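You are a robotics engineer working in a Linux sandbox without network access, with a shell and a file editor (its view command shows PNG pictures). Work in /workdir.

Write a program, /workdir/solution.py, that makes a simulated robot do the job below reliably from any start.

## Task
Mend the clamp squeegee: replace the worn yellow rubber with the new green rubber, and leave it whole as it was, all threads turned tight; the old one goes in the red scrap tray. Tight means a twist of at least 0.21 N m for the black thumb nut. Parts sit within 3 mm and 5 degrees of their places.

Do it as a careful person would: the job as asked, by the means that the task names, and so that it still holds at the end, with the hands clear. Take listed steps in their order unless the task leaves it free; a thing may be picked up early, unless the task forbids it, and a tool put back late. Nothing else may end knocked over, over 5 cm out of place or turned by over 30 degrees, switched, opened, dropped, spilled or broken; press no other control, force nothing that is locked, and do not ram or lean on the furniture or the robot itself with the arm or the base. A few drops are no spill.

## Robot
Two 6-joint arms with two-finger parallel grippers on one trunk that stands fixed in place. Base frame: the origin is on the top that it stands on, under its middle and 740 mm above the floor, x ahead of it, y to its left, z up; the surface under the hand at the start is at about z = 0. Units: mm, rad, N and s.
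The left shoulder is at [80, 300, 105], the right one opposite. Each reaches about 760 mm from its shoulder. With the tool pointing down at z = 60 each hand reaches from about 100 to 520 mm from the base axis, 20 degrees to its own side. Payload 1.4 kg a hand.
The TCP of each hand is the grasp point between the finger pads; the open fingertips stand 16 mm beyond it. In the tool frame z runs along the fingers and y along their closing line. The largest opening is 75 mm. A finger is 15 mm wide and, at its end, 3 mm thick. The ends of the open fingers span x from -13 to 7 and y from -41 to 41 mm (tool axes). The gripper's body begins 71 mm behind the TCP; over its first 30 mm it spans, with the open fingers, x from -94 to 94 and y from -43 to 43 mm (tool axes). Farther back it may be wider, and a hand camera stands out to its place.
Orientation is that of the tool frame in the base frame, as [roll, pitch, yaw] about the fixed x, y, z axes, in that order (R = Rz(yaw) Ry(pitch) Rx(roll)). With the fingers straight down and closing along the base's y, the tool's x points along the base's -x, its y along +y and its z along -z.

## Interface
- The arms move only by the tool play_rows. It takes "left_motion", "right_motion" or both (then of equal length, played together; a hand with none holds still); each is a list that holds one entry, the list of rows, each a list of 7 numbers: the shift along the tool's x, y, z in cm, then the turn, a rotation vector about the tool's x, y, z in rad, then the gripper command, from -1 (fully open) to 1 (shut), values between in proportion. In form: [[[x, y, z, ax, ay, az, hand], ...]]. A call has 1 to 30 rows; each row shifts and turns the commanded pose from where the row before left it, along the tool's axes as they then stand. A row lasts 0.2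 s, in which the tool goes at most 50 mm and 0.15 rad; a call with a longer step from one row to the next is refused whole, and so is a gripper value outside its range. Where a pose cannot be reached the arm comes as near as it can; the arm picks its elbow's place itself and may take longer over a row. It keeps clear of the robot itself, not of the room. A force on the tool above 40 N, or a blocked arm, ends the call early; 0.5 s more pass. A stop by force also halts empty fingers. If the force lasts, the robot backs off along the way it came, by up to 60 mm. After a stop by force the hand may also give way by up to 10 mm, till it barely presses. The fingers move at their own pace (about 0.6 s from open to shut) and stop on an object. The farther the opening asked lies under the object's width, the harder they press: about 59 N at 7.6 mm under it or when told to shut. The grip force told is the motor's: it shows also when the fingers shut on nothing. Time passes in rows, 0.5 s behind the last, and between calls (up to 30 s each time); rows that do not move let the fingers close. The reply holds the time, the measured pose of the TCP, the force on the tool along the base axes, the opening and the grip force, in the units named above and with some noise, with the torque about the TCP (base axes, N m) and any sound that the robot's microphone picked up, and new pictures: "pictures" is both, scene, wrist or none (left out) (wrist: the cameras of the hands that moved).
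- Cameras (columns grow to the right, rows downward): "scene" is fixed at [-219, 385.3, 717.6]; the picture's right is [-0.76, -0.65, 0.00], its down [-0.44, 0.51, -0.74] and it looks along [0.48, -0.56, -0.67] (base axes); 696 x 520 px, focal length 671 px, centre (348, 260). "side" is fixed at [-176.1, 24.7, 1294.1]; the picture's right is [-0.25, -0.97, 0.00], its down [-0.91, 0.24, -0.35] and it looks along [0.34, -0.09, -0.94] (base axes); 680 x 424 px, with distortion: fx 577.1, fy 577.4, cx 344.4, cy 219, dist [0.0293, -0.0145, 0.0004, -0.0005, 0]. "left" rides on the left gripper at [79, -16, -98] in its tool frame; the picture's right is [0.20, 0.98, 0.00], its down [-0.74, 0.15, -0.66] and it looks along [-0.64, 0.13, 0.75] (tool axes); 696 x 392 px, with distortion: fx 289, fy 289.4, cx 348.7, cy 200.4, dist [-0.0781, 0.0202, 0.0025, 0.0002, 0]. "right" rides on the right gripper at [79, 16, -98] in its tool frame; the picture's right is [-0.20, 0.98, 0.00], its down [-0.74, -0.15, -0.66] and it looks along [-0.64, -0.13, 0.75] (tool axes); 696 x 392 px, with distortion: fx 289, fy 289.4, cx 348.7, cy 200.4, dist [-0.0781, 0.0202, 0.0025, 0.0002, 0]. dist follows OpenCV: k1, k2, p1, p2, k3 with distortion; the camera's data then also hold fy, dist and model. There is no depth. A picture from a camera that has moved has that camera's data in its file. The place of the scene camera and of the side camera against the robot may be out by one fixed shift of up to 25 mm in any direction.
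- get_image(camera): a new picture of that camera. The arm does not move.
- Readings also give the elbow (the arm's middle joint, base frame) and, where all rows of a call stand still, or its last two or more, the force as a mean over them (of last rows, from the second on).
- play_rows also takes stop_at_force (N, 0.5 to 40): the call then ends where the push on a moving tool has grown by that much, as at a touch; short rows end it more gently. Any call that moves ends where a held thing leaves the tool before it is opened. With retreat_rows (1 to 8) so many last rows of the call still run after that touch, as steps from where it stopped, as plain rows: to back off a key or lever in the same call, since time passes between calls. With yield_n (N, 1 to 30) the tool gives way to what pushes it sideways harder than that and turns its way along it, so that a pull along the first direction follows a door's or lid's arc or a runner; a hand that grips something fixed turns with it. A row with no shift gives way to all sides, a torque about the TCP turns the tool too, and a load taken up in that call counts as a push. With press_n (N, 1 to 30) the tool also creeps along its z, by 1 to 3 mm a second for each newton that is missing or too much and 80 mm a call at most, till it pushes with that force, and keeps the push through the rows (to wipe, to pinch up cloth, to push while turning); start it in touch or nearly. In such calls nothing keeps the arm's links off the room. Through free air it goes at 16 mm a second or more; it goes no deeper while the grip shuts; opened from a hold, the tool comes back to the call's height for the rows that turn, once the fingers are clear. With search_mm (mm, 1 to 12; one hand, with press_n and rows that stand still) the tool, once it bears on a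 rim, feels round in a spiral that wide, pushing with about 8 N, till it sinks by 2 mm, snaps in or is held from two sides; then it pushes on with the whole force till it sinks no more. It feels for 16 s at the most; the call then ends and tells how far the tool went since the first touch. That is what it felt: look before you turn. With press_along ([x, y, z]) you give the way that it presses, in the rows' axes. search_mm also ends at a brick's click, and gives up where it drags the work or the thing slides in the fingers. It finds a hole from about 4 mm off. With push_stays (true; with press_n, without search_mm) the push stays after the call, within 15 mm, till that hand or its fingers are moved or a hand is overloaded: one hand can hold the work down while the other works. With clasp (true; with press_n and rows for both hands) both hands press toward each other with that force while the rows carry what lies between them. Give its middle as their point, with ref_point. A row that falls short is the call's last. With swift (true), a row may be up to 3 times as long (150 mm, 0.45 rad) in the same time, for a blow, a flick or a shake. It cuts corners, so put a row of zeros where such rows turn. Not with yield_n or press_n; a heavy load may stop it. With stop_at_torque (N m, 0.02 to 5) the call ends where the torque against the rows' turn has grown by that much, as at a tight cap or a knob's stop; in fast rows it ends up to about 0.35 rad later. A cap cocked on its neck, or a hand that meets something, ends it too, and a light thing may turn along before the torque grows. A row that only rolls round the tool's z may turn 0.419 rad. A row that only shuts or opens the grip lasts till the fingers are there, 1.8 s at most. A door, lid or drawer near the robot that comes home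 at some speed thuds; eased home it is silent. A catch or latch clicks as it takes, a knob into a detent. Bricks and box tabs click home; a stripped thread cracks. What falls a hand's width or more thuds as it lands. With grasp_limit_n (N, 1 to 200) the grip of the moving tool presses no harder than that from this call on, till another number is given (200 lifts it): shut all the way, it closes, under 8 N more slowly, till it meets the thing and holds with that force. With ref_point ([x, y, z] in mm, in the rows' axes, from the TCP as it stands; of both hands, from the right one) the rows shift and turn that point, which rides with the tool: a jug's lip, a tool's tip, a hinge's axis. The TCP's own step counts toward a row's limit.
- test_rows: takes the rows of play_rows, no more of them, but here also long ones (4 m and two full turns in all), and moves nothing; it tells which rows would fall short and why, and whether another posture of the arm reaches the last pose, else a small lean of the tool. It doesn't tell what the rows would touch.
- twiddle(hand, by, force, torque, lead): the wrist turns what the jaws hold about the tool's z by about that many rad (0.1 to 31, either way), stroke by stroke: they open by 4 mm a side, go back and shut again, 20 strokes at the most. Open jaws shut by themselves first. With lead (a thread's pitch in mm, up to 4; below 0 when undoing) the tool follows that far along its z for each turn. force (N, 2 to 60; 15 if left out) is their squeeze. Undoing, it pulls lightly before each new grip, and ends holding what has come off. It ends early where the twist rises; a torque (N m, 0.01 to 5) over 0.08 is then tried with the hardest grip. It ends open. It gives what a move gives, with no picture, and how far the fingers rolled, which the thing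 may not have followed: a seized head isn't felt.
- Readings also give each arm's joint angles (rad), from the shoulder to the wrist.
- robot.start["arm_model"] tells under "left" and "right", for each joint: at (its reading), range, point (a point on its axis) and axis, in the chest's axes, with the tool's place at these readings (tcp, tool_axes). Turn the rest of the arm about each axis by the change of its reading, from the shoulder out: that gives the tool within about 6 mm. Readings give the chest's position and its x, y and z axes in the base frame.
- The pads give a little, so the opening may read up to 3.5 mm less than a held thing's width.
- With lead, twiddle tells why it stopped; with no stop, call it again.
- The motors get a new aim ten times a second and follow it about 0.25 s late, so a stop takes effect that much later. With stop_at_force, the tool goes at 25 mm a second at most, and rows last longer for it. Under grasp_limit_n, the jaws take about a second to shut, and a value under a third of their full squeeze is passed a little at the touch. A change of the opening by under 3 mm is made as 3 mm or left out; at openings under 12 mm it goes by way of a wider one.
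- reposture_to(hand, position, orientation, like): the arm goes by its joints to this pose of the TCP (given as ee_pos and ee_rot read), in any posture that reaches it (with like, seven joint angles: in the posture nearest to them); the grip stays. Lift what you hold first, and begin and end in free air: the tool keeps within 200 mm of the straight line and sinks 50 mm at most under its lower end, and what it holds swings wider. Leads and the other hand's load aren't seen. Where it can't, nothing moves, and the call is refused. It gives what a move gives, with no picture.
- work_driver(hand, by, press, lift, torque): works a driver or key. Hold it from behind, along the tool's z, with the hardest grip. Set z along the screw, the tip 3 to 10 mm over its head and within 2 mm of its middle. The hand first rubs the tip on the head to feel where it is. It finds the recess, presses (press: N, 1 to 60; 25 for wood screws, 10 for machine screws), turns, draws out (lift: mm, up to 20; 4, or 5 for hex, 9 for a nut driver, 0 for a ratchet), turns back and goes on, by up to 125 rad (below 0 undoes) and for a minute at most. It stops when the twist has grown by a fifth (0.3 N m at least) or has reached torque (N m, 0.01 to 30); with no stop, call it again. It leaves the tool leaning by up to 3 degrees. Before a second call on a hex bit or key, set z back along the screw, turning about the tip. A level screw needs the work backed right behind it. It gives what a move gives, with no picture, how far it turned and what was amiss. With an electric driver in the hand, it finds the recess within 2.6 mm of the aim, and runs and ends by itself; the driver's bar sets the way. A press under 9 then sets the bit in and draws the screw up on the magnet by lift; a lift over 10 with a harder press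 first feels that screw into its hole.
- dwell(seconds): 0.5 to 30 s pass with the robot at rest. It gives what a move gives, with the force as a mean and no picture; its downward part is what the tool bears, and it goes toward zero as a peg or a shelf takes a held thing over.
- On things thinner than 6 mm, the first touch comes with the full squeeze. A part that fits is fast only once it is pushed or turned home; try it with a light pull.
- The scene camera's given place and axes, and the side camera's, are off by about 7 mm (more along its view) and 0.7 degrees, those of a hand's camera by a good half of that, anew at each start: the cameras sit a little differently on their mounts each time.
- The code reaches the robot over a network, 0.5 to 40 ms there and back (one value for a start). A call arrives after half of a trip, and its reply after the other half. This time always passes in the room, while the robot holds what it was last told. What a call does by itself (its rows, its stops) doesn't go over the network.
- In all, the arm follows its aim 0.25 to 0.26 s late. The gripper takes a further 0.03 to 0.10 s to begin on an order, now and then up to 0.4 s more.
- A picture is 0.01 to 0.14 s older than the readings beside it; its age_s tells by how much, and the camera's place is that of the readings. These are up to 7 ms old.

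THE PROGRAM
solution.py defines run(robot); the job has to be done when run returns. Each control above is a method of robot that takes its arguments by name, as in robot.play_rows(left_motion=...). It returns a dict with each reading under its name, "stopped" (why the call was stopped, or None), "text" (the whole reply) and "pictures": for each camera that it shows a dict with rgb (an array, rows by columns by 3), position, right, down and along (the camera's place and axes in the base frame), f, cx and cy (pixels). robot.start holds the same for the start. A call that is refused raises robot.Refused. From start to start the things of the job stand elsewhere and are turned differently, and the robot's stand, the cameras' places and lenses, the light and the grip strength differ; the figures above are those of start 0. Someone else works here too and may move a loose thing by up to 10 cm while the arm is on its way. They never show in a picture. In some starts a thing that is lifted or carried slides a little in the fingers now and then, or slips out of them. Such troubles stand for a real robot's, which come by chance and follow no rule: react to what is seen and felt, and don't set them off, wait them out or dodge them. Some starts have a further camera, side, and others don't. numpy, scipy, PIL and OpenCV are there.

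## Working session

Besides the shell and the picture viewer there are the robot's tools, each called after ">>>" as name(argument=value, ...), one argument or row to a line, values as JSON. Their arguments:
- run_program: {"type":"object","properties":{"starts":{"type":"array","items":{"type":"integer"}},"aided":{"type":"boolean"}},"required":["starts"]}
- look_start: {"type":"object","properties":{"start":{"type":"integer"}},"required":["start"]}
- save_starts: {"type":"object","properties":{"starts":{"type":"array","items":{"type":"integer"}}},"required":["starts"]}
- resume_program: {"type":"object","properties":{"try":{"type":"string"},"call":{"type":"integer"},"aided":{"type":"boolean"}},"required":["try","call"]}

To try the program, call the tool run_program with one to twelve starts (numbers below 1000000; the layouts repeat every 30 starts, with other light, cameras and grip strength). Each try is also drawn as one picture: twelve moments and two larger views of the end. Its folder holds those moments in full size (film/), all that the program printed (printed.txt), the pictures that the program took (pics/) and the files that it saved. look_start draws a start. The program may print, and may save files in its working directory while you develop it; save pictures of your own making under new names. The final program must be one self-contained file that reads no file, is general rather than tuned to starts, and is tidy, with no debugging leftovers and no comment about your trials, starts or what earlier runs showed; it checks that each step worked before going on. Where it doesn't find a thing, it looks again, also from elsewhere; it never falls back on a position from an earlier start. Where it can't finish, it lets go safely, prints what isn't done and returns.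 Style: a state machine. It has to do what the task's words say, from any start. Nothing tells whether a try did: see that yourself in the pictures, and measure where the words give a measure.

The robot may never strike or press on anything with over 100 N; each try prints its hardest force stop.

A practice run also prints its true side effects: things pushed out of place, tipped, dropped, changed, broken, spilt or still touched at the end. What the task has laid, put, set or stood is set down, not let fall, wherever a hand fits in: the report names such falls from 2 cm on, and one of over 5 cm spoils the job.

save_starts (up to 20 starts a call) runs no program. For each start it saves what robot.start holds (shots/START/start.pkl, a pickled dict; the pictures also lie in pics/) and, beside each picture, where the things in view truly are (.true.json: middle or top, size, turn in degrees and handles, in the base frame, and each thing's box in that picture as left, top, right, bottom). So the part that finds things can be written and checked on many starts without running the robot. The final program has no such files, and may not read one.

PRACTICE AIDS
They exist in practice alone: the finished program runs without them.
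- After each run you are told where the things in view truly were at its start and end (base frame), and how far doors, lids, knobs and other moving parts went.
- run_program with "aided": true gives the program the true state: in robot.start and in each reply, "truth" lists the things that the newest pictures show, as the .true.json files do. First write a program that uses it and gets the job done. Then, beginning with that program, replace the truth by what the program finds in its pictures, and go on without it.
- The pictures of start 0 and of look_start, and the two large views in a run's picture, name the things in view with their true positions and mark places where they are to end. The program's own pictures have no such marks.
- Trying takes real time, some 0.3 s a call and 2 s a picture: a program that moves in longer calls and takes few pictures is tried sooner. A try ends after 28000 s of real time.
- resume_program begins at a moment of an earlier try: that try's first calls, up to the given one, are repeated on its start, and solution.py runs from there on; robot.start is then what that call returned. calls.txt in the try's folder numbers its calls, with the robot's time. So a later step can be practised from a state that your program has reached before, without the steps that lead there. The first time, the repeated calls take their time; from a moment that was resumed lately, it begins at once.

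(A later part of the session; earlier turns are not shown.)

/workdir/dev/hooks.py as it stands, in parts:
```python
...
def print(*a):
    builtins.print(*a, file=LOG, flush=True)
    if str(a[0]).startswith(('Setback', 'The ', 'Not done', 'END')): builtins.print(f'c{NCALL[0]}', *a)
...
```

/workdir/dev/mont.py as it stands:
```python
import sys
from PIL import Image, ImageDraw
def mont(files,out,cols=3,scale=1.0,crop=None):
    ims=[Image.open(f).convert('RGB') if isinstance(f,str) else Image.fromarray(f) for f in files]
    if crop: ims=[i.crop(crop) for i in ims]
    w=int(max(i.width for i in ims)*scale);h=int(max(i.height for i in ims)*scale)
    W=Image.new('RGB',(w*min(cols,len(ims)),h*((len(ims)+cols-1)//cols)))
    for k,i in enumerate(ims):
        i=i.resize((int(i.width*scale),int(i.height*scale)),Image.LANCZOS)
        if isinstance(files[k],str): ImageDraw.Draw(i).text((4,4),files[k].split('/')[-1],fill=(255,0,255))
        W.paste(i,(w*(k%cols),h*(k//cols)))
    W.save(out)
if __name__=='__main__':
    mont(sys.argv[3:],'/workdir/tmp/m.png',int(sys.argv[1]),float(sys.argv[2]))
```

View /workdir/tmp/m.png

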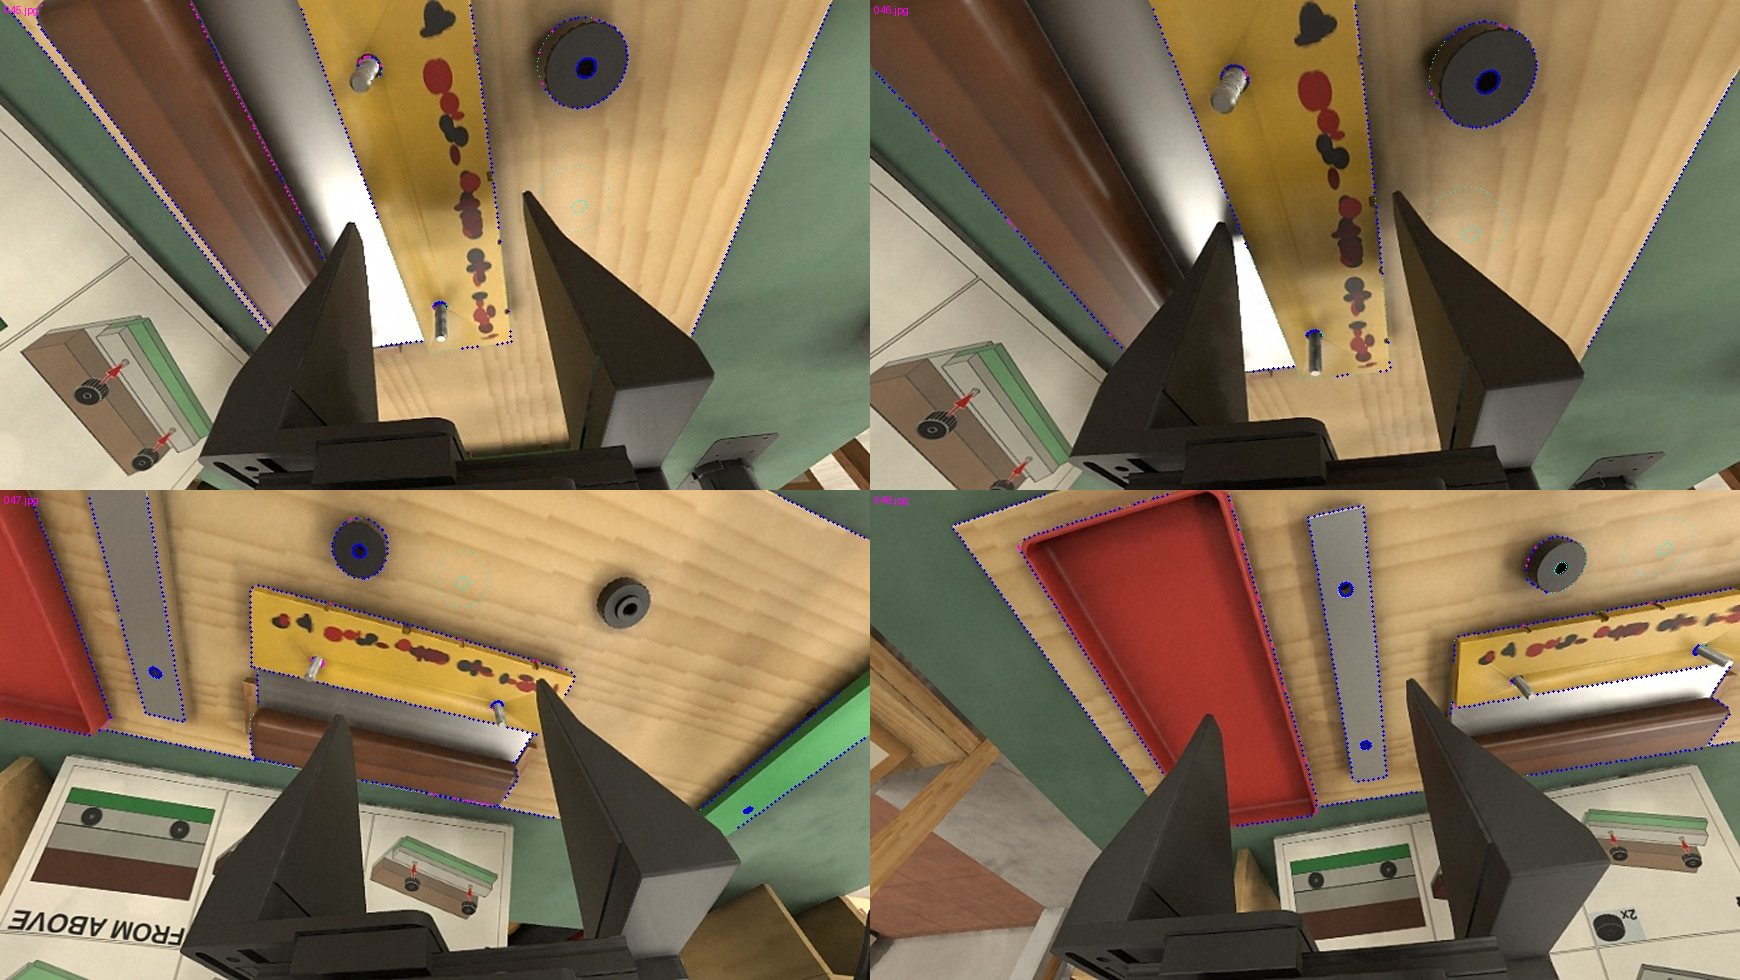

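```bash
cd /workdir/runs; ls 013_start4; cat 013_start4/printed.txt | tail -20 | cut -c1-600; sed -n '/===== FIT_NEW/,$p' 013_start2/log.txt | grep -v "^     T" | head -120 | cut -c1-250
```

```text
calls.txt
cp_000_SURVEY.pkl
cp_004_UNDO_RIGHT_NUT.pkl
cp_077_UNDO_LEFT_NUT.pkl
cp_146_REMOVE_BAR.pkl
cp_156_SCRAP_OLD.pkl
cp_160_RECOVER.pkl
cp_162_SCRAP_OLD.pkl
cp_166_RECOVER.pkl
cp_168_SCRAP_OLD.pkl
cp_172_RECOVER.pkl
cp_174_SCRAP_OLD.pkl
cp_178_RECOVER.pkl
cp_180_SCRAP_OLD.pkl
cp_184_RECOVER.pkl
cp_186_SCRAP_OLD.pkl
cp_190_RECOVER.pkl
cp_192_SCRAP_OLD.pkl
cp_196_GIVE_UP.pkl
film
film.png
fit
log.txt
pics
printed.txt
solution.py
c160 Setback (lay the worn rubber in the scrap tray): the worn rubber is not where it was
c166 Setback (lay the worn rubber in the scrap tray): the worn rubber is not where it was
c172 Setback (lay the worn rubber in the scrap tray): the worn rubber is not where it was
c178 Setback (lay the worn rubber in the scrap tray): the worn rubber is not where it was
c184 Setback (lay the worn rubber in the scrap tray): the worn rubber is not where it was
c190 Setback (lay the worn rubber in the scrap tray): the worn rubber is not where it was
c196 Setback (lay the worn rubber in the scrap tray): the worn rubber is not where it was
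c199 Not done: lay the worn rubber in the scrap tray; put the new rubber on the studs; put the clamp bar back; start the right nut; start the left nut; tighten the left nut; tighten the right nut; check the mended squeegee
c199 END FAILED {'SCRAP_OLD': 7}
===== FIT_NEW call 153
332 c154 r pick/travel (-17.3 326.2 82.1 | 3.7 -1.9 -179.5) d (2.5 0.5 2.4 | -0.1 0.2 0.5) F [-0.8 -2.6 -1.2] Mz -0.03 w 64.4 0.0  
  #44 (-13.2 323.1 78.6 | 2.8 -2.0 -179.6) B:0.95 new:0.62 
338 c155 r pick/align (0.8 313.1 107.6 | 99.8 -51.0 -150.6) d (103.1 123.6 12.9 | -96.6 -44.8 111.4) F [-0.4 -1.   0.5] Mz 0.01 w 64.4 0.1 STOP stopped in row 30 (right hand): the arm was blocked (forearm on something outside); the commanded pose is 
  #45 (3.4 312.1 109.3 | 100.1 -51.2 -150.3) B:0.79 new:0.00 
      try new (-18.3 335.1 17.0 | -0.0 0.0 89.8) 0.03
Setback (put the new rubber on the studs): the new rubber is not where it was
===== RECOVER call 156
   TEXT ['right hand out of reach, approached as far as the arm can: row 3 (row 3: joint 4, 6 at its end (1 is at the shoulder); short by 9.0 mm and 0.035 rad)']
340 c157 r recover/open_and_rise (2.7 313.9 109.0 | 100.3 -51.1 -150.1) d (1.9 -0.4 -0.5 | -0.1 -0.0 0.1) F [0.3 0.6 0.2] Mz -0.07 w 64.4 0.1  
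345 c158 r withdraw/travel (109.3 -113.3 120.9 | -1.0 1.3 7.8) d (1.4 0.0 3.3 | -0.5 -1.1 0.5) F [-0.7  0.3 -0.7] Mz -0.03 w 64.4 0.1  
349 c159 l find/travel (-41.2 308.9 119.2 | 0.6 -0.3 -69.0) d (0.6 -1.5 -0.8 | 0.5 0.5 -0.2) F [ 0.1 -0.2 -0.1] Mz 0.01 w 74.9 0.0  
  #46 (-39.3 308.7 119.1 | 0.4 -0.4 -68.7) B:0.84 H:0.00 new:0.00 
      try new (-2.0 309.0 17.0 | -0.0 0.0 -123.0) 0.28
      try new (0.5 331.7 17.4 | 0.1 0.2 57.7) 0.56
      try new (25.0 315.0 17.0 | -0.0 0.0 57.0) 0.12
      try new (16.0 297.0 17.0 | -0.0 0.0 -123.0) 0.04
      try new (0.5 331.6 17.4 | 0.1 0.2 57.7) 0.50
      try new (-3.9 310.2 17.0 | -0.0 0.0 -123.0) 0.21
      try new (14.1 298.2 17.0 | -0.0 0.0 -123.0) 0.12
      try new (26.9 313.8 17.0 | -0.0 0.0 57.0) 0.16
===== FIT_NEW call 159
353 c160 l withdraw/travel (50.2 479.2 115.1 | -1.8 -0.3 7.9) d (-0.4 0.7 0.9 | -0.0 -0.3 0.5) F [-2.   0.2 -0.8] Mz -0.03 w 74.9 0.1  
358 c161 r pick/travel (-1.7 322.4 81.5 | 7.5 -3.3 149.1) d (2.0 -1.9 1.6 | -0.5 -0.0 0.2) F [-0.2 -0.9 -1. ] Mz 0.02 w 64.4 0.0  
  #47 (-5.2 321.4 80.7 | 6.7 -3.3 149.7) B:0.97 new:0.34 
362 c162 r pick/align (-1.0 321.5 50.3 | 5.0 -0.7 148.4) d (-0.8 1.1 -4.2 | 0.6 -0.2 -0.1) F [ 0.1 -0.4 -0.4] Mz 0.0 w 64.4 0.1  
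  #48 (-0.3 321.9 50.2 | 5.0 -1.1 148.6) B:0.92 new:0.99 
365 c163 r pick/align (-0.3 324.0 40.6 | 4.4 -1.3 148.5) d (-0.0 -1.0 5.5 | -0.6 -0.1 -0.1) F [-0.6  0.   0.2] Mz -0.02 w 64.4 0.1  
  #49 (-0.4 324.0 40.6 | 4.3 -1.3 148.7) B:0.92 new:0.95 
368 c164 r pick/align (-0.3 323.2 29.3 | 3.2 -1.0 148.6) d (-0.5 0.4 -5.7 | 0.5 0.1 -0.0) F [ 0.1 -0.2  1.6] Mz 0.02 w 64.4 0.0  
  #50 (0.5 323.1 28.9 | 3.2 -1.1 148.7) B:0.88 new:0.96 
371 c165 r pick/align (0.7 323.0 33.6 | 3.6 -1.2 148.7) d (-0.8 0.2 -1.4 | 0.1 0.0 -0.1) F [1.  0.5 0. ] Mz 0.02 w 64.4 0.0  
  #51 (0.6 322.8 33.7 | 3.6 -1.1 148.7) B:0.90 new:0.99 
373 c166 r fit_strip/pick (0.5 325.1 39.4 | 4.4 -1.5 148.7) d (0.9 -2.2 4.7 | -0.8 -0.1 -0.0) F [ 0.1 -0.   0.4] Mz -0.03 w 48.3 16.3  
  #52 (0.6 325.0 39.7 | 4.5 -1.5 148.6) B:0.91 new:0.94 load(1.4 337.7 18.8 | 0.0 0.5 58.8) in(-0.5 0.6 -5.4 | -0.6 4.8 0.3) H(0.5 -0.0 -0.0 | 0.0 0.0 -0.0)
374 c167 r carry/lift (0.6 322.7 46.2 | 4.6 -1.6 148.7) d (-0.3 -0.3 4.4 | -0.4 0.0 -0.1) F [ 0.2  0.4 -1.3] Mz -0.01 w 47.9 16.3  
  #53 (0.2 322.5 46.5 | 4.6 -1.6 148.6) B:0.93 new:0.94 load(0.9 335.3 25.4 | 0.2 0.4 58.8) in(-0.5 0.7 -5.5 | -0.6 4.7 0.3) H(0.5 -0.0 -0.0 | 0.0 0.0 -0.0)
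383 c169 r fit_strip/carry (-22.9 -41.8 77.1 | -0.0 -4.3 90.0) d (-0.9 0.0 1.0 | 0.4 0.6 0.3) F [ 0.4 -0.1 -0.8] Mz -0.01 w 47.9 16.5  
  #54 (-21.1 -41.2 79.4 | 0.6 -4.6 89.8) B:0.92 H:0.00 new:0.86 n0:0.17 n1:0.00 load(-9.8 -35.1 58.3 | 0.4 -0.0 0.1) in(-0.4 0.9 -5.6 | -0.2 4.6 0.3) H(0.5 -0.0 -0.0 | 0.0 0.0 -0.0)
387 c170 r fit_strip/align (-12.5 -4.1 70.9 | 0.3 -4.3 89.6) d (1.9 1.9 -1.2 | 0.3 -0.1 -0.1) F [-0.4  0.4 -0.8] Mz 0.0 w 47.9 16.8  
  #55 (-12.7 -3.5 70.5 | 0.4 -4.2 89.5) B:0.90 H:0.83 new:0.88 n0:0.35 n1:0.00 load(-1.5 2.5 49.1 | 0.2 0.2 -0.2) in(-0.4 0.9 -5.6 | -0.2 4.4 0.3) H(0.6 -0.1 -0.0 | 0.0 0.0 0.1)
390 c171 r fit_strip/align (-10.0 -5.4 72.3 | 0.3 -4.7 89.9) d (0.6 -0.7 -0.1 | -0.3 -0.2 0.1) F [ 0.5 -0.5 -1.8] Mz -0.01 w 47.9 16.8  
  #56 (-10.7 -4.3 72.7 | 0.3 -4.8 89.9) B:0.88 H:0.77 new:0.90 n0:0.89 n1:0.00 load(0.7 1.6 51.5 | 0.2 -0.5 0.2) in(-0.4 0.8 -5.6 | -0.1 4.3 0.3) H(0.5 -0.6 -0.0 | -0.0 0.0 0.1)
393 c172 r fit_strip/align (-10.2 -5.5 72.8 | 0.2 -4.1 89.7) d (1.0 -0.6 0.5 | 0.2 -0.1 -0.1) F [ 0.4  0.2 -0.6] Mz 0.02 w 47.9 16.9  
  #57 (-9.9 -5.6 72.3 | 0.1 -4.2 89.6) B:0.91 H:0.76 new:0.89 n0:0.85 n1:0.00 load(1.4 0.2 51.0 | 0.0 0.1 -0.0) in(-0.4 0.8 -5.6 | -0.1 4.3 0.3) H(0.5 -0.9 -0.0 | -0.0 0.0 0.1)
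396 c173 r fit_strip/align (-10.5 -6.7 71.9 | 0.3 -4.1 89.9) d (-0.0 -0.2 -0.4 | 0.1 -0.2 0.1) F [-0.5 -0.3 -0.7] Mz 0.02 w 47.9 16.6  
  #58 (-10.6 -6.4 72.2 | 0.3 -4.1 89.9) B:0.89 H:0.77 new:0.87 n0:0.86 n1:0.00 load(0.5 -0.3 50.9 | 0.2 0.1 0.2) in(-0.4 0.9 -5.6 | -0.2 4.2 0.3) H(0.5 -1.1 -0.0 | -0.0 0.0 0.1)
399 c174 r fit_strip (-10.8 -6.7 66.5 | 0.1 -4.0 89.7) d (0.3 -0.4 6.2 | 0.2 0.1 -0.0) F [-1.8  1.6  5.5] Mz 0.02 w 47.9 16.9  
  #59 (-10.9 -6.6 67.1 | 0.2 -4.0 89.7) B:0.97 H:0.75 new:0.89 n0:0.79 n1:0.00 load(0.2 -0.8 45.9 | 0.0 0.3 0.1) in(-0.4 0.8 -5.5 | -0.2 4.3 0.3) H(0.5 -2.0 -0.0 | -0.0 0.0 0.0)
400 c175 r fit_strip/lift (-11.3 -7.1 68.3 | 0.1 -4.0 89.5) d (-0.1 0.3 1.2 | 0.3 0.1 -0.3) F [-0.5 -0.1 -1.1] Mz 0.0 w 47.9 16.9  
  #60 (-11.3 -7.0 67.6 | 0.1 -4.0 89.6) B:0.98 H:0.77 new:0.90 n0:0.79 n1:0.00 load(-0.1 -1.1 46.2 | 0.0 0.3 -0.1) in(-0.4 0.9 -5.6 | -0.1 4.3 0.4) H(0.5 -2.2 -0.0 | -0.0 0.0 0.0)
402 c176 r fit_strip/lift (-11.1 -7.0 73.2 | 0.4 -4.3 89.6) d (-0.2 0.1 0.8 | -0.0 -0.2 -0.2) F [-0.5  0.5 -2.4] Mz 0.0 w 47.9 16.0  
  #61 (-11.0 -7.1 73.1 | 0.3 -4.2 89.6) B:0.89 H:0.82 new:0.87 n0:0.85 n1:0.00 load(0.3 -1.2 51.8 | 0.3 -0.0 -0.1) in(-0.4 0.9 -5.6 | -0.1 4.2 0.3) H(0.5 -2.4 -0.0 | -0.0 0.0 0.0)
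405 c177 r fit_strip/align (-11.1 -7.5 72.4 | 0.1 -4.3 89.6) d (0.7 0.3 0.1 | -0.1 0.0 -0.1) F [ 0.1 -0.3 -0.9] Mz 0.0 w 47.9 16.3  
  #62 (-10.8 -7.9 72.6 | 0.0 -4.3 89.4) B:0.92 H:0.78 new:0.87 n0:0.78 n1:0.00 load(0.5 -2.2 51.3 | 0.0 -0.1 -0.3) in(-0.4 0.8 -5.6 | -0.1 4.2 0.3) H(0.5 -2.5 -0.0 | -0.0 0.0 0.0)
408 c178 r fit_strip (-10.4 -8.5 66.2 | 0.0 -4.3 89.4) d (-0.3 -0.8 5.8 | -0.1 -0.0 -0.3) F [-0.5  0.5  2.4] Mz -0.09 w 47.9 17.0  
  #63 (-10.6 -8.1 66.7 | 0.1 -4.3 89.5) B:0.97 H:0.73 new:0.85 n0:0.79 n1:0.00 load(0.7 -2.3 45.4 | -0.2 -0.2 -0.3) in(-0.4 0.8 -5.6 | -0.4 4.2 0.3) H(0.5 -2.6 -0.0 | -0.0 0.0 0.1)
409 c179 r fit_strip/lift (-11.0 -8.5 68.8 | 0.1 -4.2 89.6) d (-0.7 -0.1 0.9 | 0.0 0.0 -0.1) F [ 0.   0.3 -1.1] Mz 0.0 w 47.9 17.0  
  #64 (-11.0 -8.5 68.4 | -0.0 -4.2 89.7) B:0.97 H:0.78 new:0.84 n0:0.79 n1:0.00 load(0.3 -2.7 47.0 | -0.4 -0.1 0.0) in(-0.4 0.9 -5.6 | -0.4 4.1 0.3) H(0.5 -2.6 -0.0 | -0.0 0.0 0.0)
410 c180 r fit_strip/lift (-10.6 -8.4 73.4 | -0.1 -4.2 89.9) d (-0.7 -0.3 0.1 | 0.0 0.1 0.0) F [-0.3 -0.4 -2. ] Mz 0.01 w 47.9 16.7  
  #65 (-10.6 -8.2 73.1 | -0.0 -4.2 89.9) B:0.91 H:0.81 new:0.90 n0:0.80 n1:0.00 load(0.6 -2.5 51.8 | -0.5 -0.0 0.2) in(-0.4 0.8 -5.5 | -0.4 4.2 0.3) H(0.5 -2.8 -0.0 | -0.0 0.0 0.0)
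413 c181 r fit_strip/align (-9.5 -8.4 71.7 | 0.4 -4.0 90.0) d (0.3 -1.2 -0.6 | 0.1 0.0 0.2) F [-0.4  0.2 -1.6] Mz -0.02 w 47.9 16.5  
  #66 (-9.7 -8.2 71.9 | 0.5 -4.0 90.0) B:0.90 H:0.85 new:0.88 n0:0.77 n1:0.00 load(1.5 -2.2 50.6 | 0.0 0.1 0.2) in(-0.4 0.9 -5.6 | -0.4 4.1 0.3) H(0.5 -2.8 -0.0 | -0.0 0.0 0.1)
416 c182 r fit_strip/align (-11.2 -9.4 72.3 | 0.4 -4.2 89.5) d (-0.6 0.5 0.1 | -0.1 -0.0 -0.3) F [ 0.5 -0.1 -0.3] Mz -0.03 w 47.9 16.6  
  #67 (-10.8 -9.9 72.4 | 0.4 -4.2 89.4) B:0.91 H:0.83 new:0.88 n0:0.80 n1:0.00 load(0.5 -4.1 51.1 | 0.0 -0.1 -0.3) in(-0.4 0.8 -5.6 | -0.4 4.1 0.3) H(0.5 -2.8 -0.0 | -0.0 0.0 0.1)
419 c183 r fit_strip/align (-11.0 -9.0 71.6 | 0.4 -4.2 89.6) d (-0.4 0.4 -0.7 | -0.0 -0.0 -0.2) F [ 0.2 -0.7 -2.4] Mz -0.04 w 47.9 16.6  
  #68 (-11.1 -9.3 71.7 | 0.4 -4.1 89.6) B:0.91 H:0.77 new:0.89 n0:0.78 n1:0.00 load(0.1 -3.4 50.4 | 0.0 0.0 -0.1) in(-0.4 0.8 -5.6 | -0.4 4.2 0.3) H(0.5 -2.8 -0.0 | -0.0 0.0 0.1)
422 c184 r fit_strip/align (-10.3 -9.2 71.8 | 0.5 -4.1 89.6) d (-0.6 -0.4 -0.4 | 0.0 -0.1 -0.2) F [-0.1  0.3 -0.5] Mz -0.02 w 47.9 16.5  
  #69 (-10.4 -9.0 71.8 | 0.5 -4.2 89.7) B:0.89 H:0.80 new:0.90 n0:0.78 n1:0.00 load(0.8 -3.1 50.6 | 0.1 -0.0 -0.0) in(-0.4 0.7 -5.5 | -0.4 4.2 0.3) H(0.5 -2.8 -0.0 | -0.0 0.0 0.0)
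425 c185 r fit_strip (-11.0 -8.7 66.3 | 0.4 -4.2 89.7) d (-0.1 -0.1 6.1 | -0.0 0.0 -0.1) F [-0.6  0.8  4.9] Mz 0.02 w 47.9 17.3  
  #70 (-10.8 -9.0 66.8 | 0.4 -4.2 89.6) B:0.95 H:0.77 new:0.89 n0:0.81 n1:0.00 load(0.4 -3.1 45.6 | -0.2 -0.1 -0.1) in(-0.4 0.8 -5.6 | -0.6 4.1 0.3) H(0.5 -2.7 -0.0 | -0.0 0.0 0.1)
426 c186 r fit_strip/lift (-11.0 -8.7 67.8 | 0.3 -4.3 89.6) d (0.2 0.5 0.2 | -0.1 0.1 -0.1) F [ 0.  -0.3 -1.8] Mz 0.01 w 47.9 17.1  
  #71 (-10.9 -9.0 67.0 | 0.3 -4.2 89.5) B:0.97 H:0.77 new:0.89 n0:0.79 n1:0.00 load(0.4 -3.1 45.7 | -0.2 -0.1 -0.2) in(-0.4 0.8 -5.6 | -0.5 4.1 0.3) H(0.5 -2.6 -0.0 | -0.0 0.0 0.1)
428 c187 r fit_strip/lift (-11.5 -8.9 73.1 | 0.3 -4.2 89.6) d (0.2 1.2 -0.4 | 0.0 0.1 0.0) F [-0.1  0.3 -2.5] Mz -0.01 w 47.9 16.1  
  #72 (-11.5 -8.9 73.0 | 0.3 -4.1 89.6) B:0.89 H:0.85 new:0.90 n0:0.82 n1:0.00 load(-0.3 -3.1 51.7 | -0.3 0.1 -0.2) in(-0.4 0.8 -5.6 | -0.6 4.2 0.3) H(0.5 -2.7 -0.0 | -0.0 0.0 0.1)
431 c188 r fit_strip/align (-9.6 -7.1 72.2 | 0.7 -4.3 89.7) d (1.6 -1.1 -0.1 | -0.1 -0.1 -0.1) F [-0.3 -0.2 -1. ] Mz -0.03 w 47.9 16.4  
  #73 (-10.0 -6.6 72.4 | 0.7 -4.3 89.9) B:0.87 H:0.79 new:0.88 n0:0.84 n1:0.00 load(1.3 -0.5 51.2 | 0.1 -0.2 0.1) in(-0.4 0.8 -5.6 | -0.6 4.1 0.3) H(0.5 -2.7 -0.0 | -0.0 0.0 0.1)
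434 c189 r fit_strip/align (-11.1 -9.5 72.0 | 0.5 -4.0 89.8) d (-0.8 0.4 -0.2 | 0.1 0.0 0.0) F [ 0.  -0.2 -0.9] Mz 0.01 w 47.9 16.7  
  #74 (-11.3 -9.0 72.2 | 0.5 -4.0 89.9) B:0.89 H:0.82 new:0.91 n0:0.78 n1:0.00 load(-0.2 -3.1 50.9 | -0.0 0.2 0.2) in(-0.4 0.7 -5.6 | -0.6 4.2 0.3) H(0.5 -2.8 -0.0 | -0.0 0.0 0.1)
437 c190 r fit_strip/align (-10.9 -8.6 72.2 | 0.6 -4.3 90.1) d (0.1 0.2 -0.1 | -0.1 -0.1 0.3) F [0.3 0.7 0. ] Mz -0.02 w 47.9 16.7  
  #75 (-10.7 -8.9 72.1 | 0.6 -4.3 90.0) B:0.89 H:0.87 new:0.85 n0:0.80 n1:0.00 load(0.5 -3.0 50.9 | -0.0 -0.1 0.2) in(-0.4 0.7 -5.6 | -0.6 4.2 0.3) H(0.5 -2.8 -0.0 | -0.0 0.0 0.1)
439 c191 r fit_strip (-11.6 -8.9 66.7 | 0.4 -4.1 89.9) d (-0.1 0.4 6.5 | 0.1 0.2 0.1) F [-1.   0.4  7.9] Mz 0.03 w 47.9 16.6  
  #76 (-11.4 -9.2 67.0 | 0.4 -4.1 90.0) B:0.95 H:0.74 new:0.90 n0:0.76 n1:0.00 load(-0.3 -3.2 45.8 | 0.0 -0.0 0.2) in(-0.4 0.9 -5.5 | -0.3 4.1 0.3) H(0.5 -2.7 -0.0 | -0.0 0.0 0.1)
441 c192 r fit_strip/lift (-11.8 -9.2 67.6 | 0.3 -4.2 90.1) d (-0.1 1.2 0.9 | 0.1 0.2 0.2) F [ 0.5  0.2 -1.1] Mz 0.01 w 47.9 16.5  
  #77 (-11.5 -9.3 67.1 | 0.4 -4.1 90.0) B:0.95 H:0.73 new:0.85 n0:0.76 n1:0.00 load(-0.3 -3.3 45.8 | 0.0 -0.0 0.3) in(-0.4 0.9 -5.6 | -0.3 4.1 0.3) H(0.6 -2.7 -0.0 | -0.0 0.0 0.1)
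442 c193 r fit_strip/lift (-11.2 -9.6 72.7 | 0.6 -4.3 89.8) d (-0.4 0.9 0.2 | -0.1 -0.0 0.1) F [ 0.3 -0.2 -0.6] Mz 0.0 w 47.9 16.2  
  #78 (-11.3 -9.2 72.7 | 0.6 -4.3 89.9) B:0.88 H:0.84 new:0.90 n0:0.80 n1:0.00 load(-0.0 -3.3 51.5 | 0.3 -0.2 0.2) in(-0.4 0.7 -5.5 | -0.3 4.2 0.3) H(0.5 -2.7 -0.0 | -0.0 0.0 0.1)
Setback (put the new rubber on the studs): the new rubber does not go on the studs
===== RECOVER call 193
447 c194 r put/carry (-110.4 138.8 45.5 | -0.1 -4.6 89.7) d (-0.4 -0.9 0.5 | -0.4 0.4 -0.0) F [-0.1 -1.2  1.3] Mz 0.07 w 47.9 16.3  
  #79 (-112.8 135.7 45.1 | -0.6 -4.9 89.5) B:0.94 H:0.85 new:0.92 load(-101.2 141.0 24.0 | -2.1 -0.9 -0.4) in(-0.3 0.6 -5.4 | -1.6 4.0 0.2) H(0.8 -2.2 -0.0 | -0.0 0.0 0.0)
448 c195 r put/set_down (-111.7 135.5 40.9 | 1.0 -4.0 90.1) d (-3.2 0.3 4.0 | -0.0 0.5 0.3) F [-0.7  0.5  3.8] Mz -0.02 w 47.9 17.3  
450 c196 r put/set_down (-112.1 135.6 40.0 | 0.9 -3.9 90.1) d (-2.9 0.0 13.1 | 0.1 0.7 0.2) F [-1.   1.7 14.2] Mz 0.11 w 47.9 17.1  
  #80 (-113.2 136.0 40.6 | 0.9 -4.2 90.4) B:0.99 H:0.82 new:0.89 load(-101.9 141.3 19.6 | -4.8 -0.9 0.0) in(-0.3 -0.1 -5.4 | -5.6 3.4 0.0) H(0.6 -2.6 -0.0 | -0.0 0.0 0.1)
451 c197 r put/set_down (-112.8 134.9 40.0 | 6.1 -3.4 90.7) d (-1.4 0.8 17.6 | -0.1 -0.4 0.4) F [-2.2 -1.  14.7] Mz 0.01 w 47.9 16.7  
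  #81 (-113.0 134.6 39.9 | 6.0 -3.5 90.8) B:1.00 H:0.84 new:0.91 load(-102.0 141.3 19.3 | -4.7 -0.9 0.1) in(-0.2 -0.7 -5.3 | -10.7 2.7 0.0) H(0.5 -2.7 -0.0 | -0.0 0.0 0.2)
Setback (empty the hands and look again): the new rubber does not come to rest
===== RECOVER call 197
453 c198 r carry/lift (-112.7 134.8 40.3 | 5.8 -3.2 90.8) d (-1.8 0.8 11.6 | 0.2 -0.2 0.4) F [-0.5 -1.4  4.2] Mz 0.03 w 47.9 16.6  
  #82 (-112.8 134.8 39.9 | 5.8 -3.2 90.8) B:1.00 H:0.79 new:0.83 load(-101.8 141.4 19.2 | -4.9 -0.7 0.2) in(-0.1 -0.7 -5.3 | -10.7 2.5 0.0) H(0.5 -2.7 -0.0 | -0.0 0.0 0.2)
454 c199 r carry/lift (-112.6 135.0 40.2 | 5.8 -3.2 90.8) d (-2.2 1.0 5.1 | 0.2 -0.2 0.4) F [-0.8 -1.6 -0.6] Mz 0.0 w 47.9 16.5  
  #83 (-112.8 135.0 39.9 | 5.8 -3.1 90.7) B:1.00 H:0.78 new:0.94 load(-101.8 141.6 19.2 | -4.9 -0.7 0.2) in(-0.2 -0.6 -5.3 | -10.7 2.5 0.0) H(0.5 -2.7 -0.0 | -0.0 0.0 0.2)
456 c200 r carry/lift (-110.3 138.9 44.0 | 6.6 -3.3 90.6) d (1.4 -1.3 1.9 | 0.0 -0.9 0.3) F [ 0.1 -0.7 -0.8] Mz 0.0 w 47.9 17.0  
  #84 (-110.5 139.0 43.9 | 6.6 -3.4 90.7) B:1.00 H:0.85 new:0.94 load(-99.4 145.9 23.3 | -4.2 -0.9 -0.0) in(-0.1 -0.6 -5.4 | -10.7 2.5 -0.0) H(0.5 -2.7 0.0 | -0.0 0.0 0.2)
457 c201 r put/carry (-110.1 140.4 38.9 | 11.6 -3.0 90.4) d (3.8 -0.7 -0.0 | -0.5 -0.9 0.1) F [0.3 0.5 3.5] Mz 0.0 w 47.9 16.2  
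  #85 (-109.9 140.6 39.0 | 11.7 -3.0 90.6) B:1.00 H:0.97 new:0.88 load(-98.8 148.6 18.8 | -4.5 -1.1 -0.5) in(-0.1 -1.3 -5.4 | -16.2 1.9 -0.2) H(0.2 -2.8 0.0 | -0.0 0.0 0.3)
458 c202 r put/set_down (-109.9 139.6 38.3 | 17.1 -2.2 90.8) d (4.9 -0.8 1.3 | -0.4 -0.9 0.0) F [0.3 0.7 3.9] Mz 0.01 w 47.9 16.5  
460 c203 r put/set_down (-110.1 139.4 37.4 | 17.5 -1.9 90.7) d (7.1 -0.9 10.1 | -0.1 -1.3 -0.0) F [-1.9 -0.9 12.3] Mz 0.05 w 47.9 16.7  
  #86 (-109.7 139.5 38.2 | 17.6 -2.0 90.7) B:0.98 H:0.97 new:0.00 load(-99.0 149.6 18.8 | 1.4 -0.2 -0.1) in(-0.1 -1.3 -5.4 | -16.2 1.9 -0.2) H(0.0 -2.5 0.0 | -0.0 0.0 0.3)
      try new (-98.8 148.9 18.6 | -4.6 -1.7 -0.5) 0.94
461 c204 r put/set_down (-108.9 138.6 36.8 | 24.3 -0.6 90.3) d (10.2 -1.5 12.7 | -0.4 -2.1 -0.2) F [-1.7 -1.6 10.5] Mz 0.0 w 47.9 16.5  
  #87 (-109.1 138.4 36.9 | 24.2 -0.7 90.4) B:0.96 H:0.93 new:0.00 load(-98.7 150.0 18.2 | 2.1 -0.4 -0.3) in(0.2 -2.1 -5.4 | -22.2 0.4 -0.4) H(-0.2 -2.4 0.0 | -0.0 0.0 0.3)
      try new (-98.7 149.0 18.3 | -4.6 -1.4 -0.4) 0.95
Setback (empty the hands and look again): the new rubber does not come to rest
===== RECOVER call 204
463 c205 r carry/lift (-109.1 138.6 37.3 | 24.1 -0.6 90.5) d (7.6 -1.4 6.0 | -0.4 -2.0 -0.1) F [-1.2 -0.8  3.2] Mz -0.01 w 47.9 16.7  
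  #88 (-109.1 138.4 37.0 | 24.1 -0.6 90.4) B:0.97 H:0.93 new:0.95 load(-98.6 149.1 18.4 | -4.7 -1.3 -0.3) in(0.2 -3.0 -5.0 | -28.8 -0.5 -0.4) H(-0.1 -2.3 0.0 | -0.0 0.0 0.2)
464 c206 r carry/lift (-109.2 136.2 38.9 | 23.2 -0.3 90.5) d (3.4 -1.2 1.6 | -0.0 -1.1 -0.1) F [-0.4 -0.7 -0.4] Mz -0.05 w 47.9 16.7  
  #89 (-109.6 136.3 38.5 | 23.2 -0.2 90.6) B:0.98 H:0.93 new:0.92 load(-99.3 146.7 19.7 | -5.5 -1.0 0.1) in(0.2 -3.0 -5.0 | -28.7 -0.5 -0.3) H(-0.1 -2.3 0.0 | -0.0 0.0 0.2)
466 c207 r carry/lift (-111.3 132.3 41.0 | 22.0 0.1 90.5) d (-2.2 0.6 -1.5 | 0.4 0.2 -0.2) F [-0.8  0.5 -1.6] Mz -0.01 w 47.9 16.9  
```

```bash
cd /workdir/runs; grep -n "^     T" 013_start2/log.txt | awk '{$1="";print}' | grep -o "blac([^)]*) blac([^)]*)" | uniq -c | tail -8; grep -n -m1 -B4 "blac(-[89][0-9] [3-9][0-9]" 013_start2/log.txt | cut -c1-250; grep -A1 "#5[3-9] " 013_start2/log.txt | grep " T " | cut -c1-250;  python3 ../dev/mont.py 2 1 013_start2/fit/054.jpg 013_start2/fit/055.jpg 013_start2/fit/058.jpg 013_start2/fit/063.jpg
```

```text
      1 blac(-100 52 17 y26 t0) blac(-71 -46 17 y27 t0)
      4 blac(-100 53 17 y26 t5) blac(-71 -46 17 y27 t0)
      4 blac(-100 52 17 y26 t0) blac(-71 -46 17 y27 t0)
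      1 blac(-99 56 18 y26 t5) blac(-71 -46 17 y27 t0)
      1 blac(-98 57 17 y26 t5) blac(-71 -46 17 y27 t0)
      1 blac(-98 58 17 y26 t5) blac(-71 -46 17 y27 t0)
      1 blac(-98 59 17 y26 t5) blac(-71 -46 17 y27 t0)
      3 blac(-97 59 17 y26 t0) blac(-71 -46 17 y27 t0)
420-  #92 (-111.9 129.7 50.8 | 21.0 0.4 90.4) B:0.99 H:0.97 new:0.94 load(-101.8 139.3 31.4 | -7.7 -0.3 0.2) in(0.2 -3.0 -5.0 | -28.7 -0.5 -0.4) H(-0.6 -2.3 0.0 | -0.0 0.0 0.1)
421-     T new (-112 142 35 y0 t8) clam(-22 -164 15 y269 t0) blac(-100 52 17 y26 t0) blac(-71 -46 17 y27 t0) worn(-21 -270 18 y269 t0) sque(36 -1 28 y0 t0) red (-22 -270 20 y90 t0)
422-470 c210 r put/carry (-111.7 130.2 36.3 | 27.7 0.5 90.0) d (-2.2 1.7 1.6 | -0.0 1.0 -0.1) F [-0.9 -1.3  2.6] Mz 0.04 w 47.9 16.5  
423-  #93 (-110.8 129.9 36.6 | 27.8 0.4 90.0) B:0.87 H:0.97 new:0.00 load(-100.7 141.7 18.4 | -0.9 -0.1 -0.2) in(0.2 -3.0 -5.0 | -28.7 -0.5 -0.4) H(-0.8 -2.1 0.0 | -0.0 0.0 0.1)
424:     T new (-111 144 22 y0 t5) clam(-22 -164 15 y269 t0) blac(-99 56 18 y26 t5) blac(-71 -46 17 y27 t0) worn(-21 -270 18 y269 t0) sque(36 -1 28 y0 t0) red (-22 -270 20 y90 t0)
     T new (-9 328 28 y58 t0) clam(-22 -164 15 y269 t0) blac(-100 52 17 y26 t0) blac(-71 -46 17 y27 t0) worn(-21 -270 18 y269 t0) sque(36 -1 28 y0 t0)
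     T new (-23 -32 62 y0 t1) clam(-22 -164 15 y269 t0) blac(-100 52 17 y26 t0) blac(-71 -46 17 y27 t0) worn(-21 -270 18 y269 t0) sque(36 -1 28 y0 t0) red (-22 -270 20 y90 t0)
     T new (-15 5 54 y-1 t1) clam(-22 -164 15 y269 t0) blac(-100 52 17 y26 t0) blac(-71 -46 17 y27 t0) worn(-21 -270 18 y269 t0) sque(36 -1 28 y0 t0) red (-22 -270 20 y90 t0)
     T new (-12 3 56 y0 t1) clam(-22 -164 15 y269 t0) blac(-100 52 17 y26 t0) blac(-71 -46 17 y27 t0) worn(-21 -270 18 y269 t0) sque(36 -1 28 y0 t0) red (-22 -270 20 y90 t0)
     T new (-12 1 56 y0 t1) clam(-22 -164 15 y269 t0) blac(-100 52 17 y26 t0) blac(-71 -46 17 y27 t0) worn(-21 -270 18 y269 t0) sque(36 -1 28 y0 t0) red (-22 -270 20 y90 t0)
     T new (-13 1 55 y0 t1) clam(-22 -164 15 y269 t0) blac(-100 52 17 y26 t0) blac(-71 -46 17 y27 t0) worn(-21 -270 18 y269 t0) sque(36 -1 28 y0 t0) red (-22 -270 20 y90 t0)
     T new (-13 1 50 y0 t1) clam(-22 -164 15 y269 t0) blac(-100 52 17 y26 t0) blac(-71 -46 17 y27 t0) worn(-21 -270 18 y269 t0) sque(36 -1 28 y0 t0) red (-22 -270 20 y90 t0)
```

View /workdir/tmp/m.png

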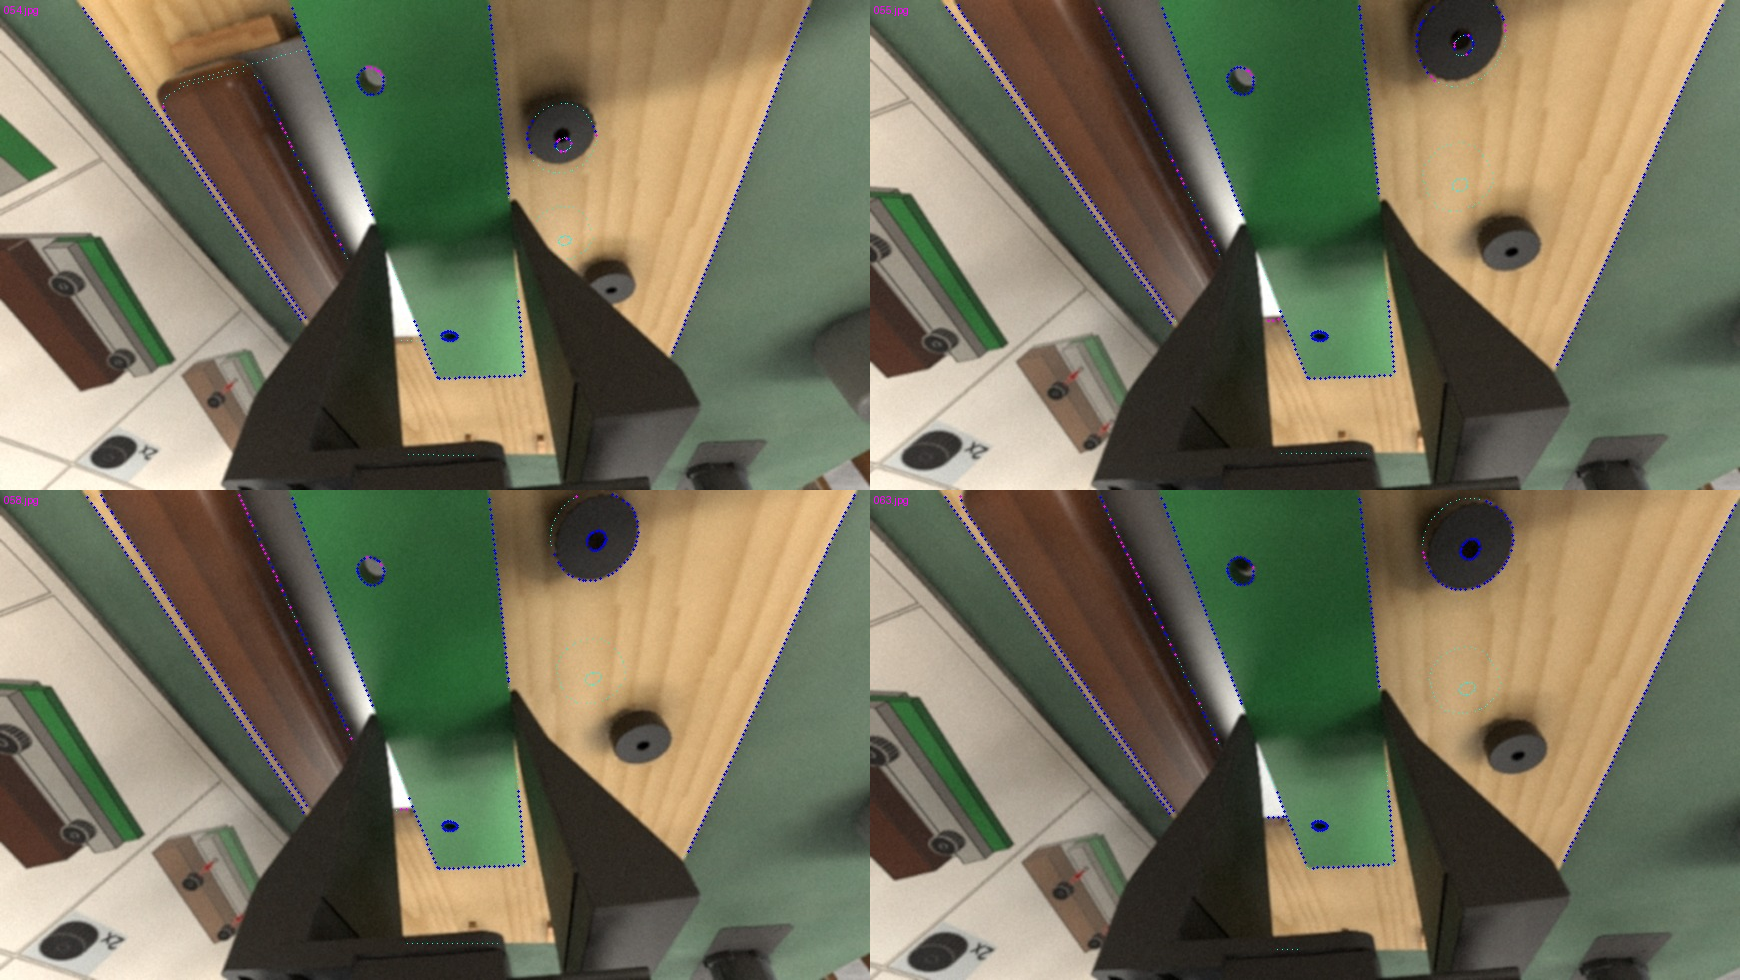

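```bash
cd /workdir/runs; grep -h "STOP" 013_*/log.txt | grep -v "torque" | cut -c1-260; ls 013_start2/film; python3 - <<'E'
import cv2,glob
a=cv2.imread('/workdir/start0/pics/000_scene.png'); print(a.shape)
fs=sorted(glob.glob('/workdir/runs/013_start2/film/*'))
print([cv2.imread(f).shape for f in fs])
E
python3 ../dev/mont.py 3 0.9 $(ls 013_start2/film/* | sed -n '1p;3p;7p;8p;11p;12p')
```

```text
334 c158 r pick/align (-3.0 313.8 110.3 | 98.3 -36.4 -151.0) d (122.7 102.2 8.0 | -79.1 -38.1 124.3) F [0.1 0.3 0. ] Mz 0.0 w 64.4 0.1 STOP stopped in row 25 (right hand): the arm was blocked (forearm on something outside); the commanded pose is now the measur
338 c155 r pick/align (0.8 313.1 107.6 | 99.8 -51.0 -150.6) d (103.1 123.6 12.9 | -96.6 -44.8 111.4) F [-0.4 -1.   0.5] Mz 0.01 w 64.4 0.1 STOP stopped in row 30 (right hand): the arm was blocked (forearm on something outside); the commanded pose is now the me
00_0s.png
01_26s.png
02_56s.png
03_81s.png
04_107s.png
05_135s.png
06_171s.png
07_219s.png
08_274s.png
09_321s.png
10_402s.png
11_492s.png
(520, 696, 3)
[(400, 640, 3), (400, 640, 3), (400, 640, 3), (400, 640, 3), (400, 640, 3), (400, 640, 3), (400, 640, 3), (400, 640, 3), (400, 640, 3), (400, 640, 3), (400, 640, 3), (400, 640, 3)]
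```

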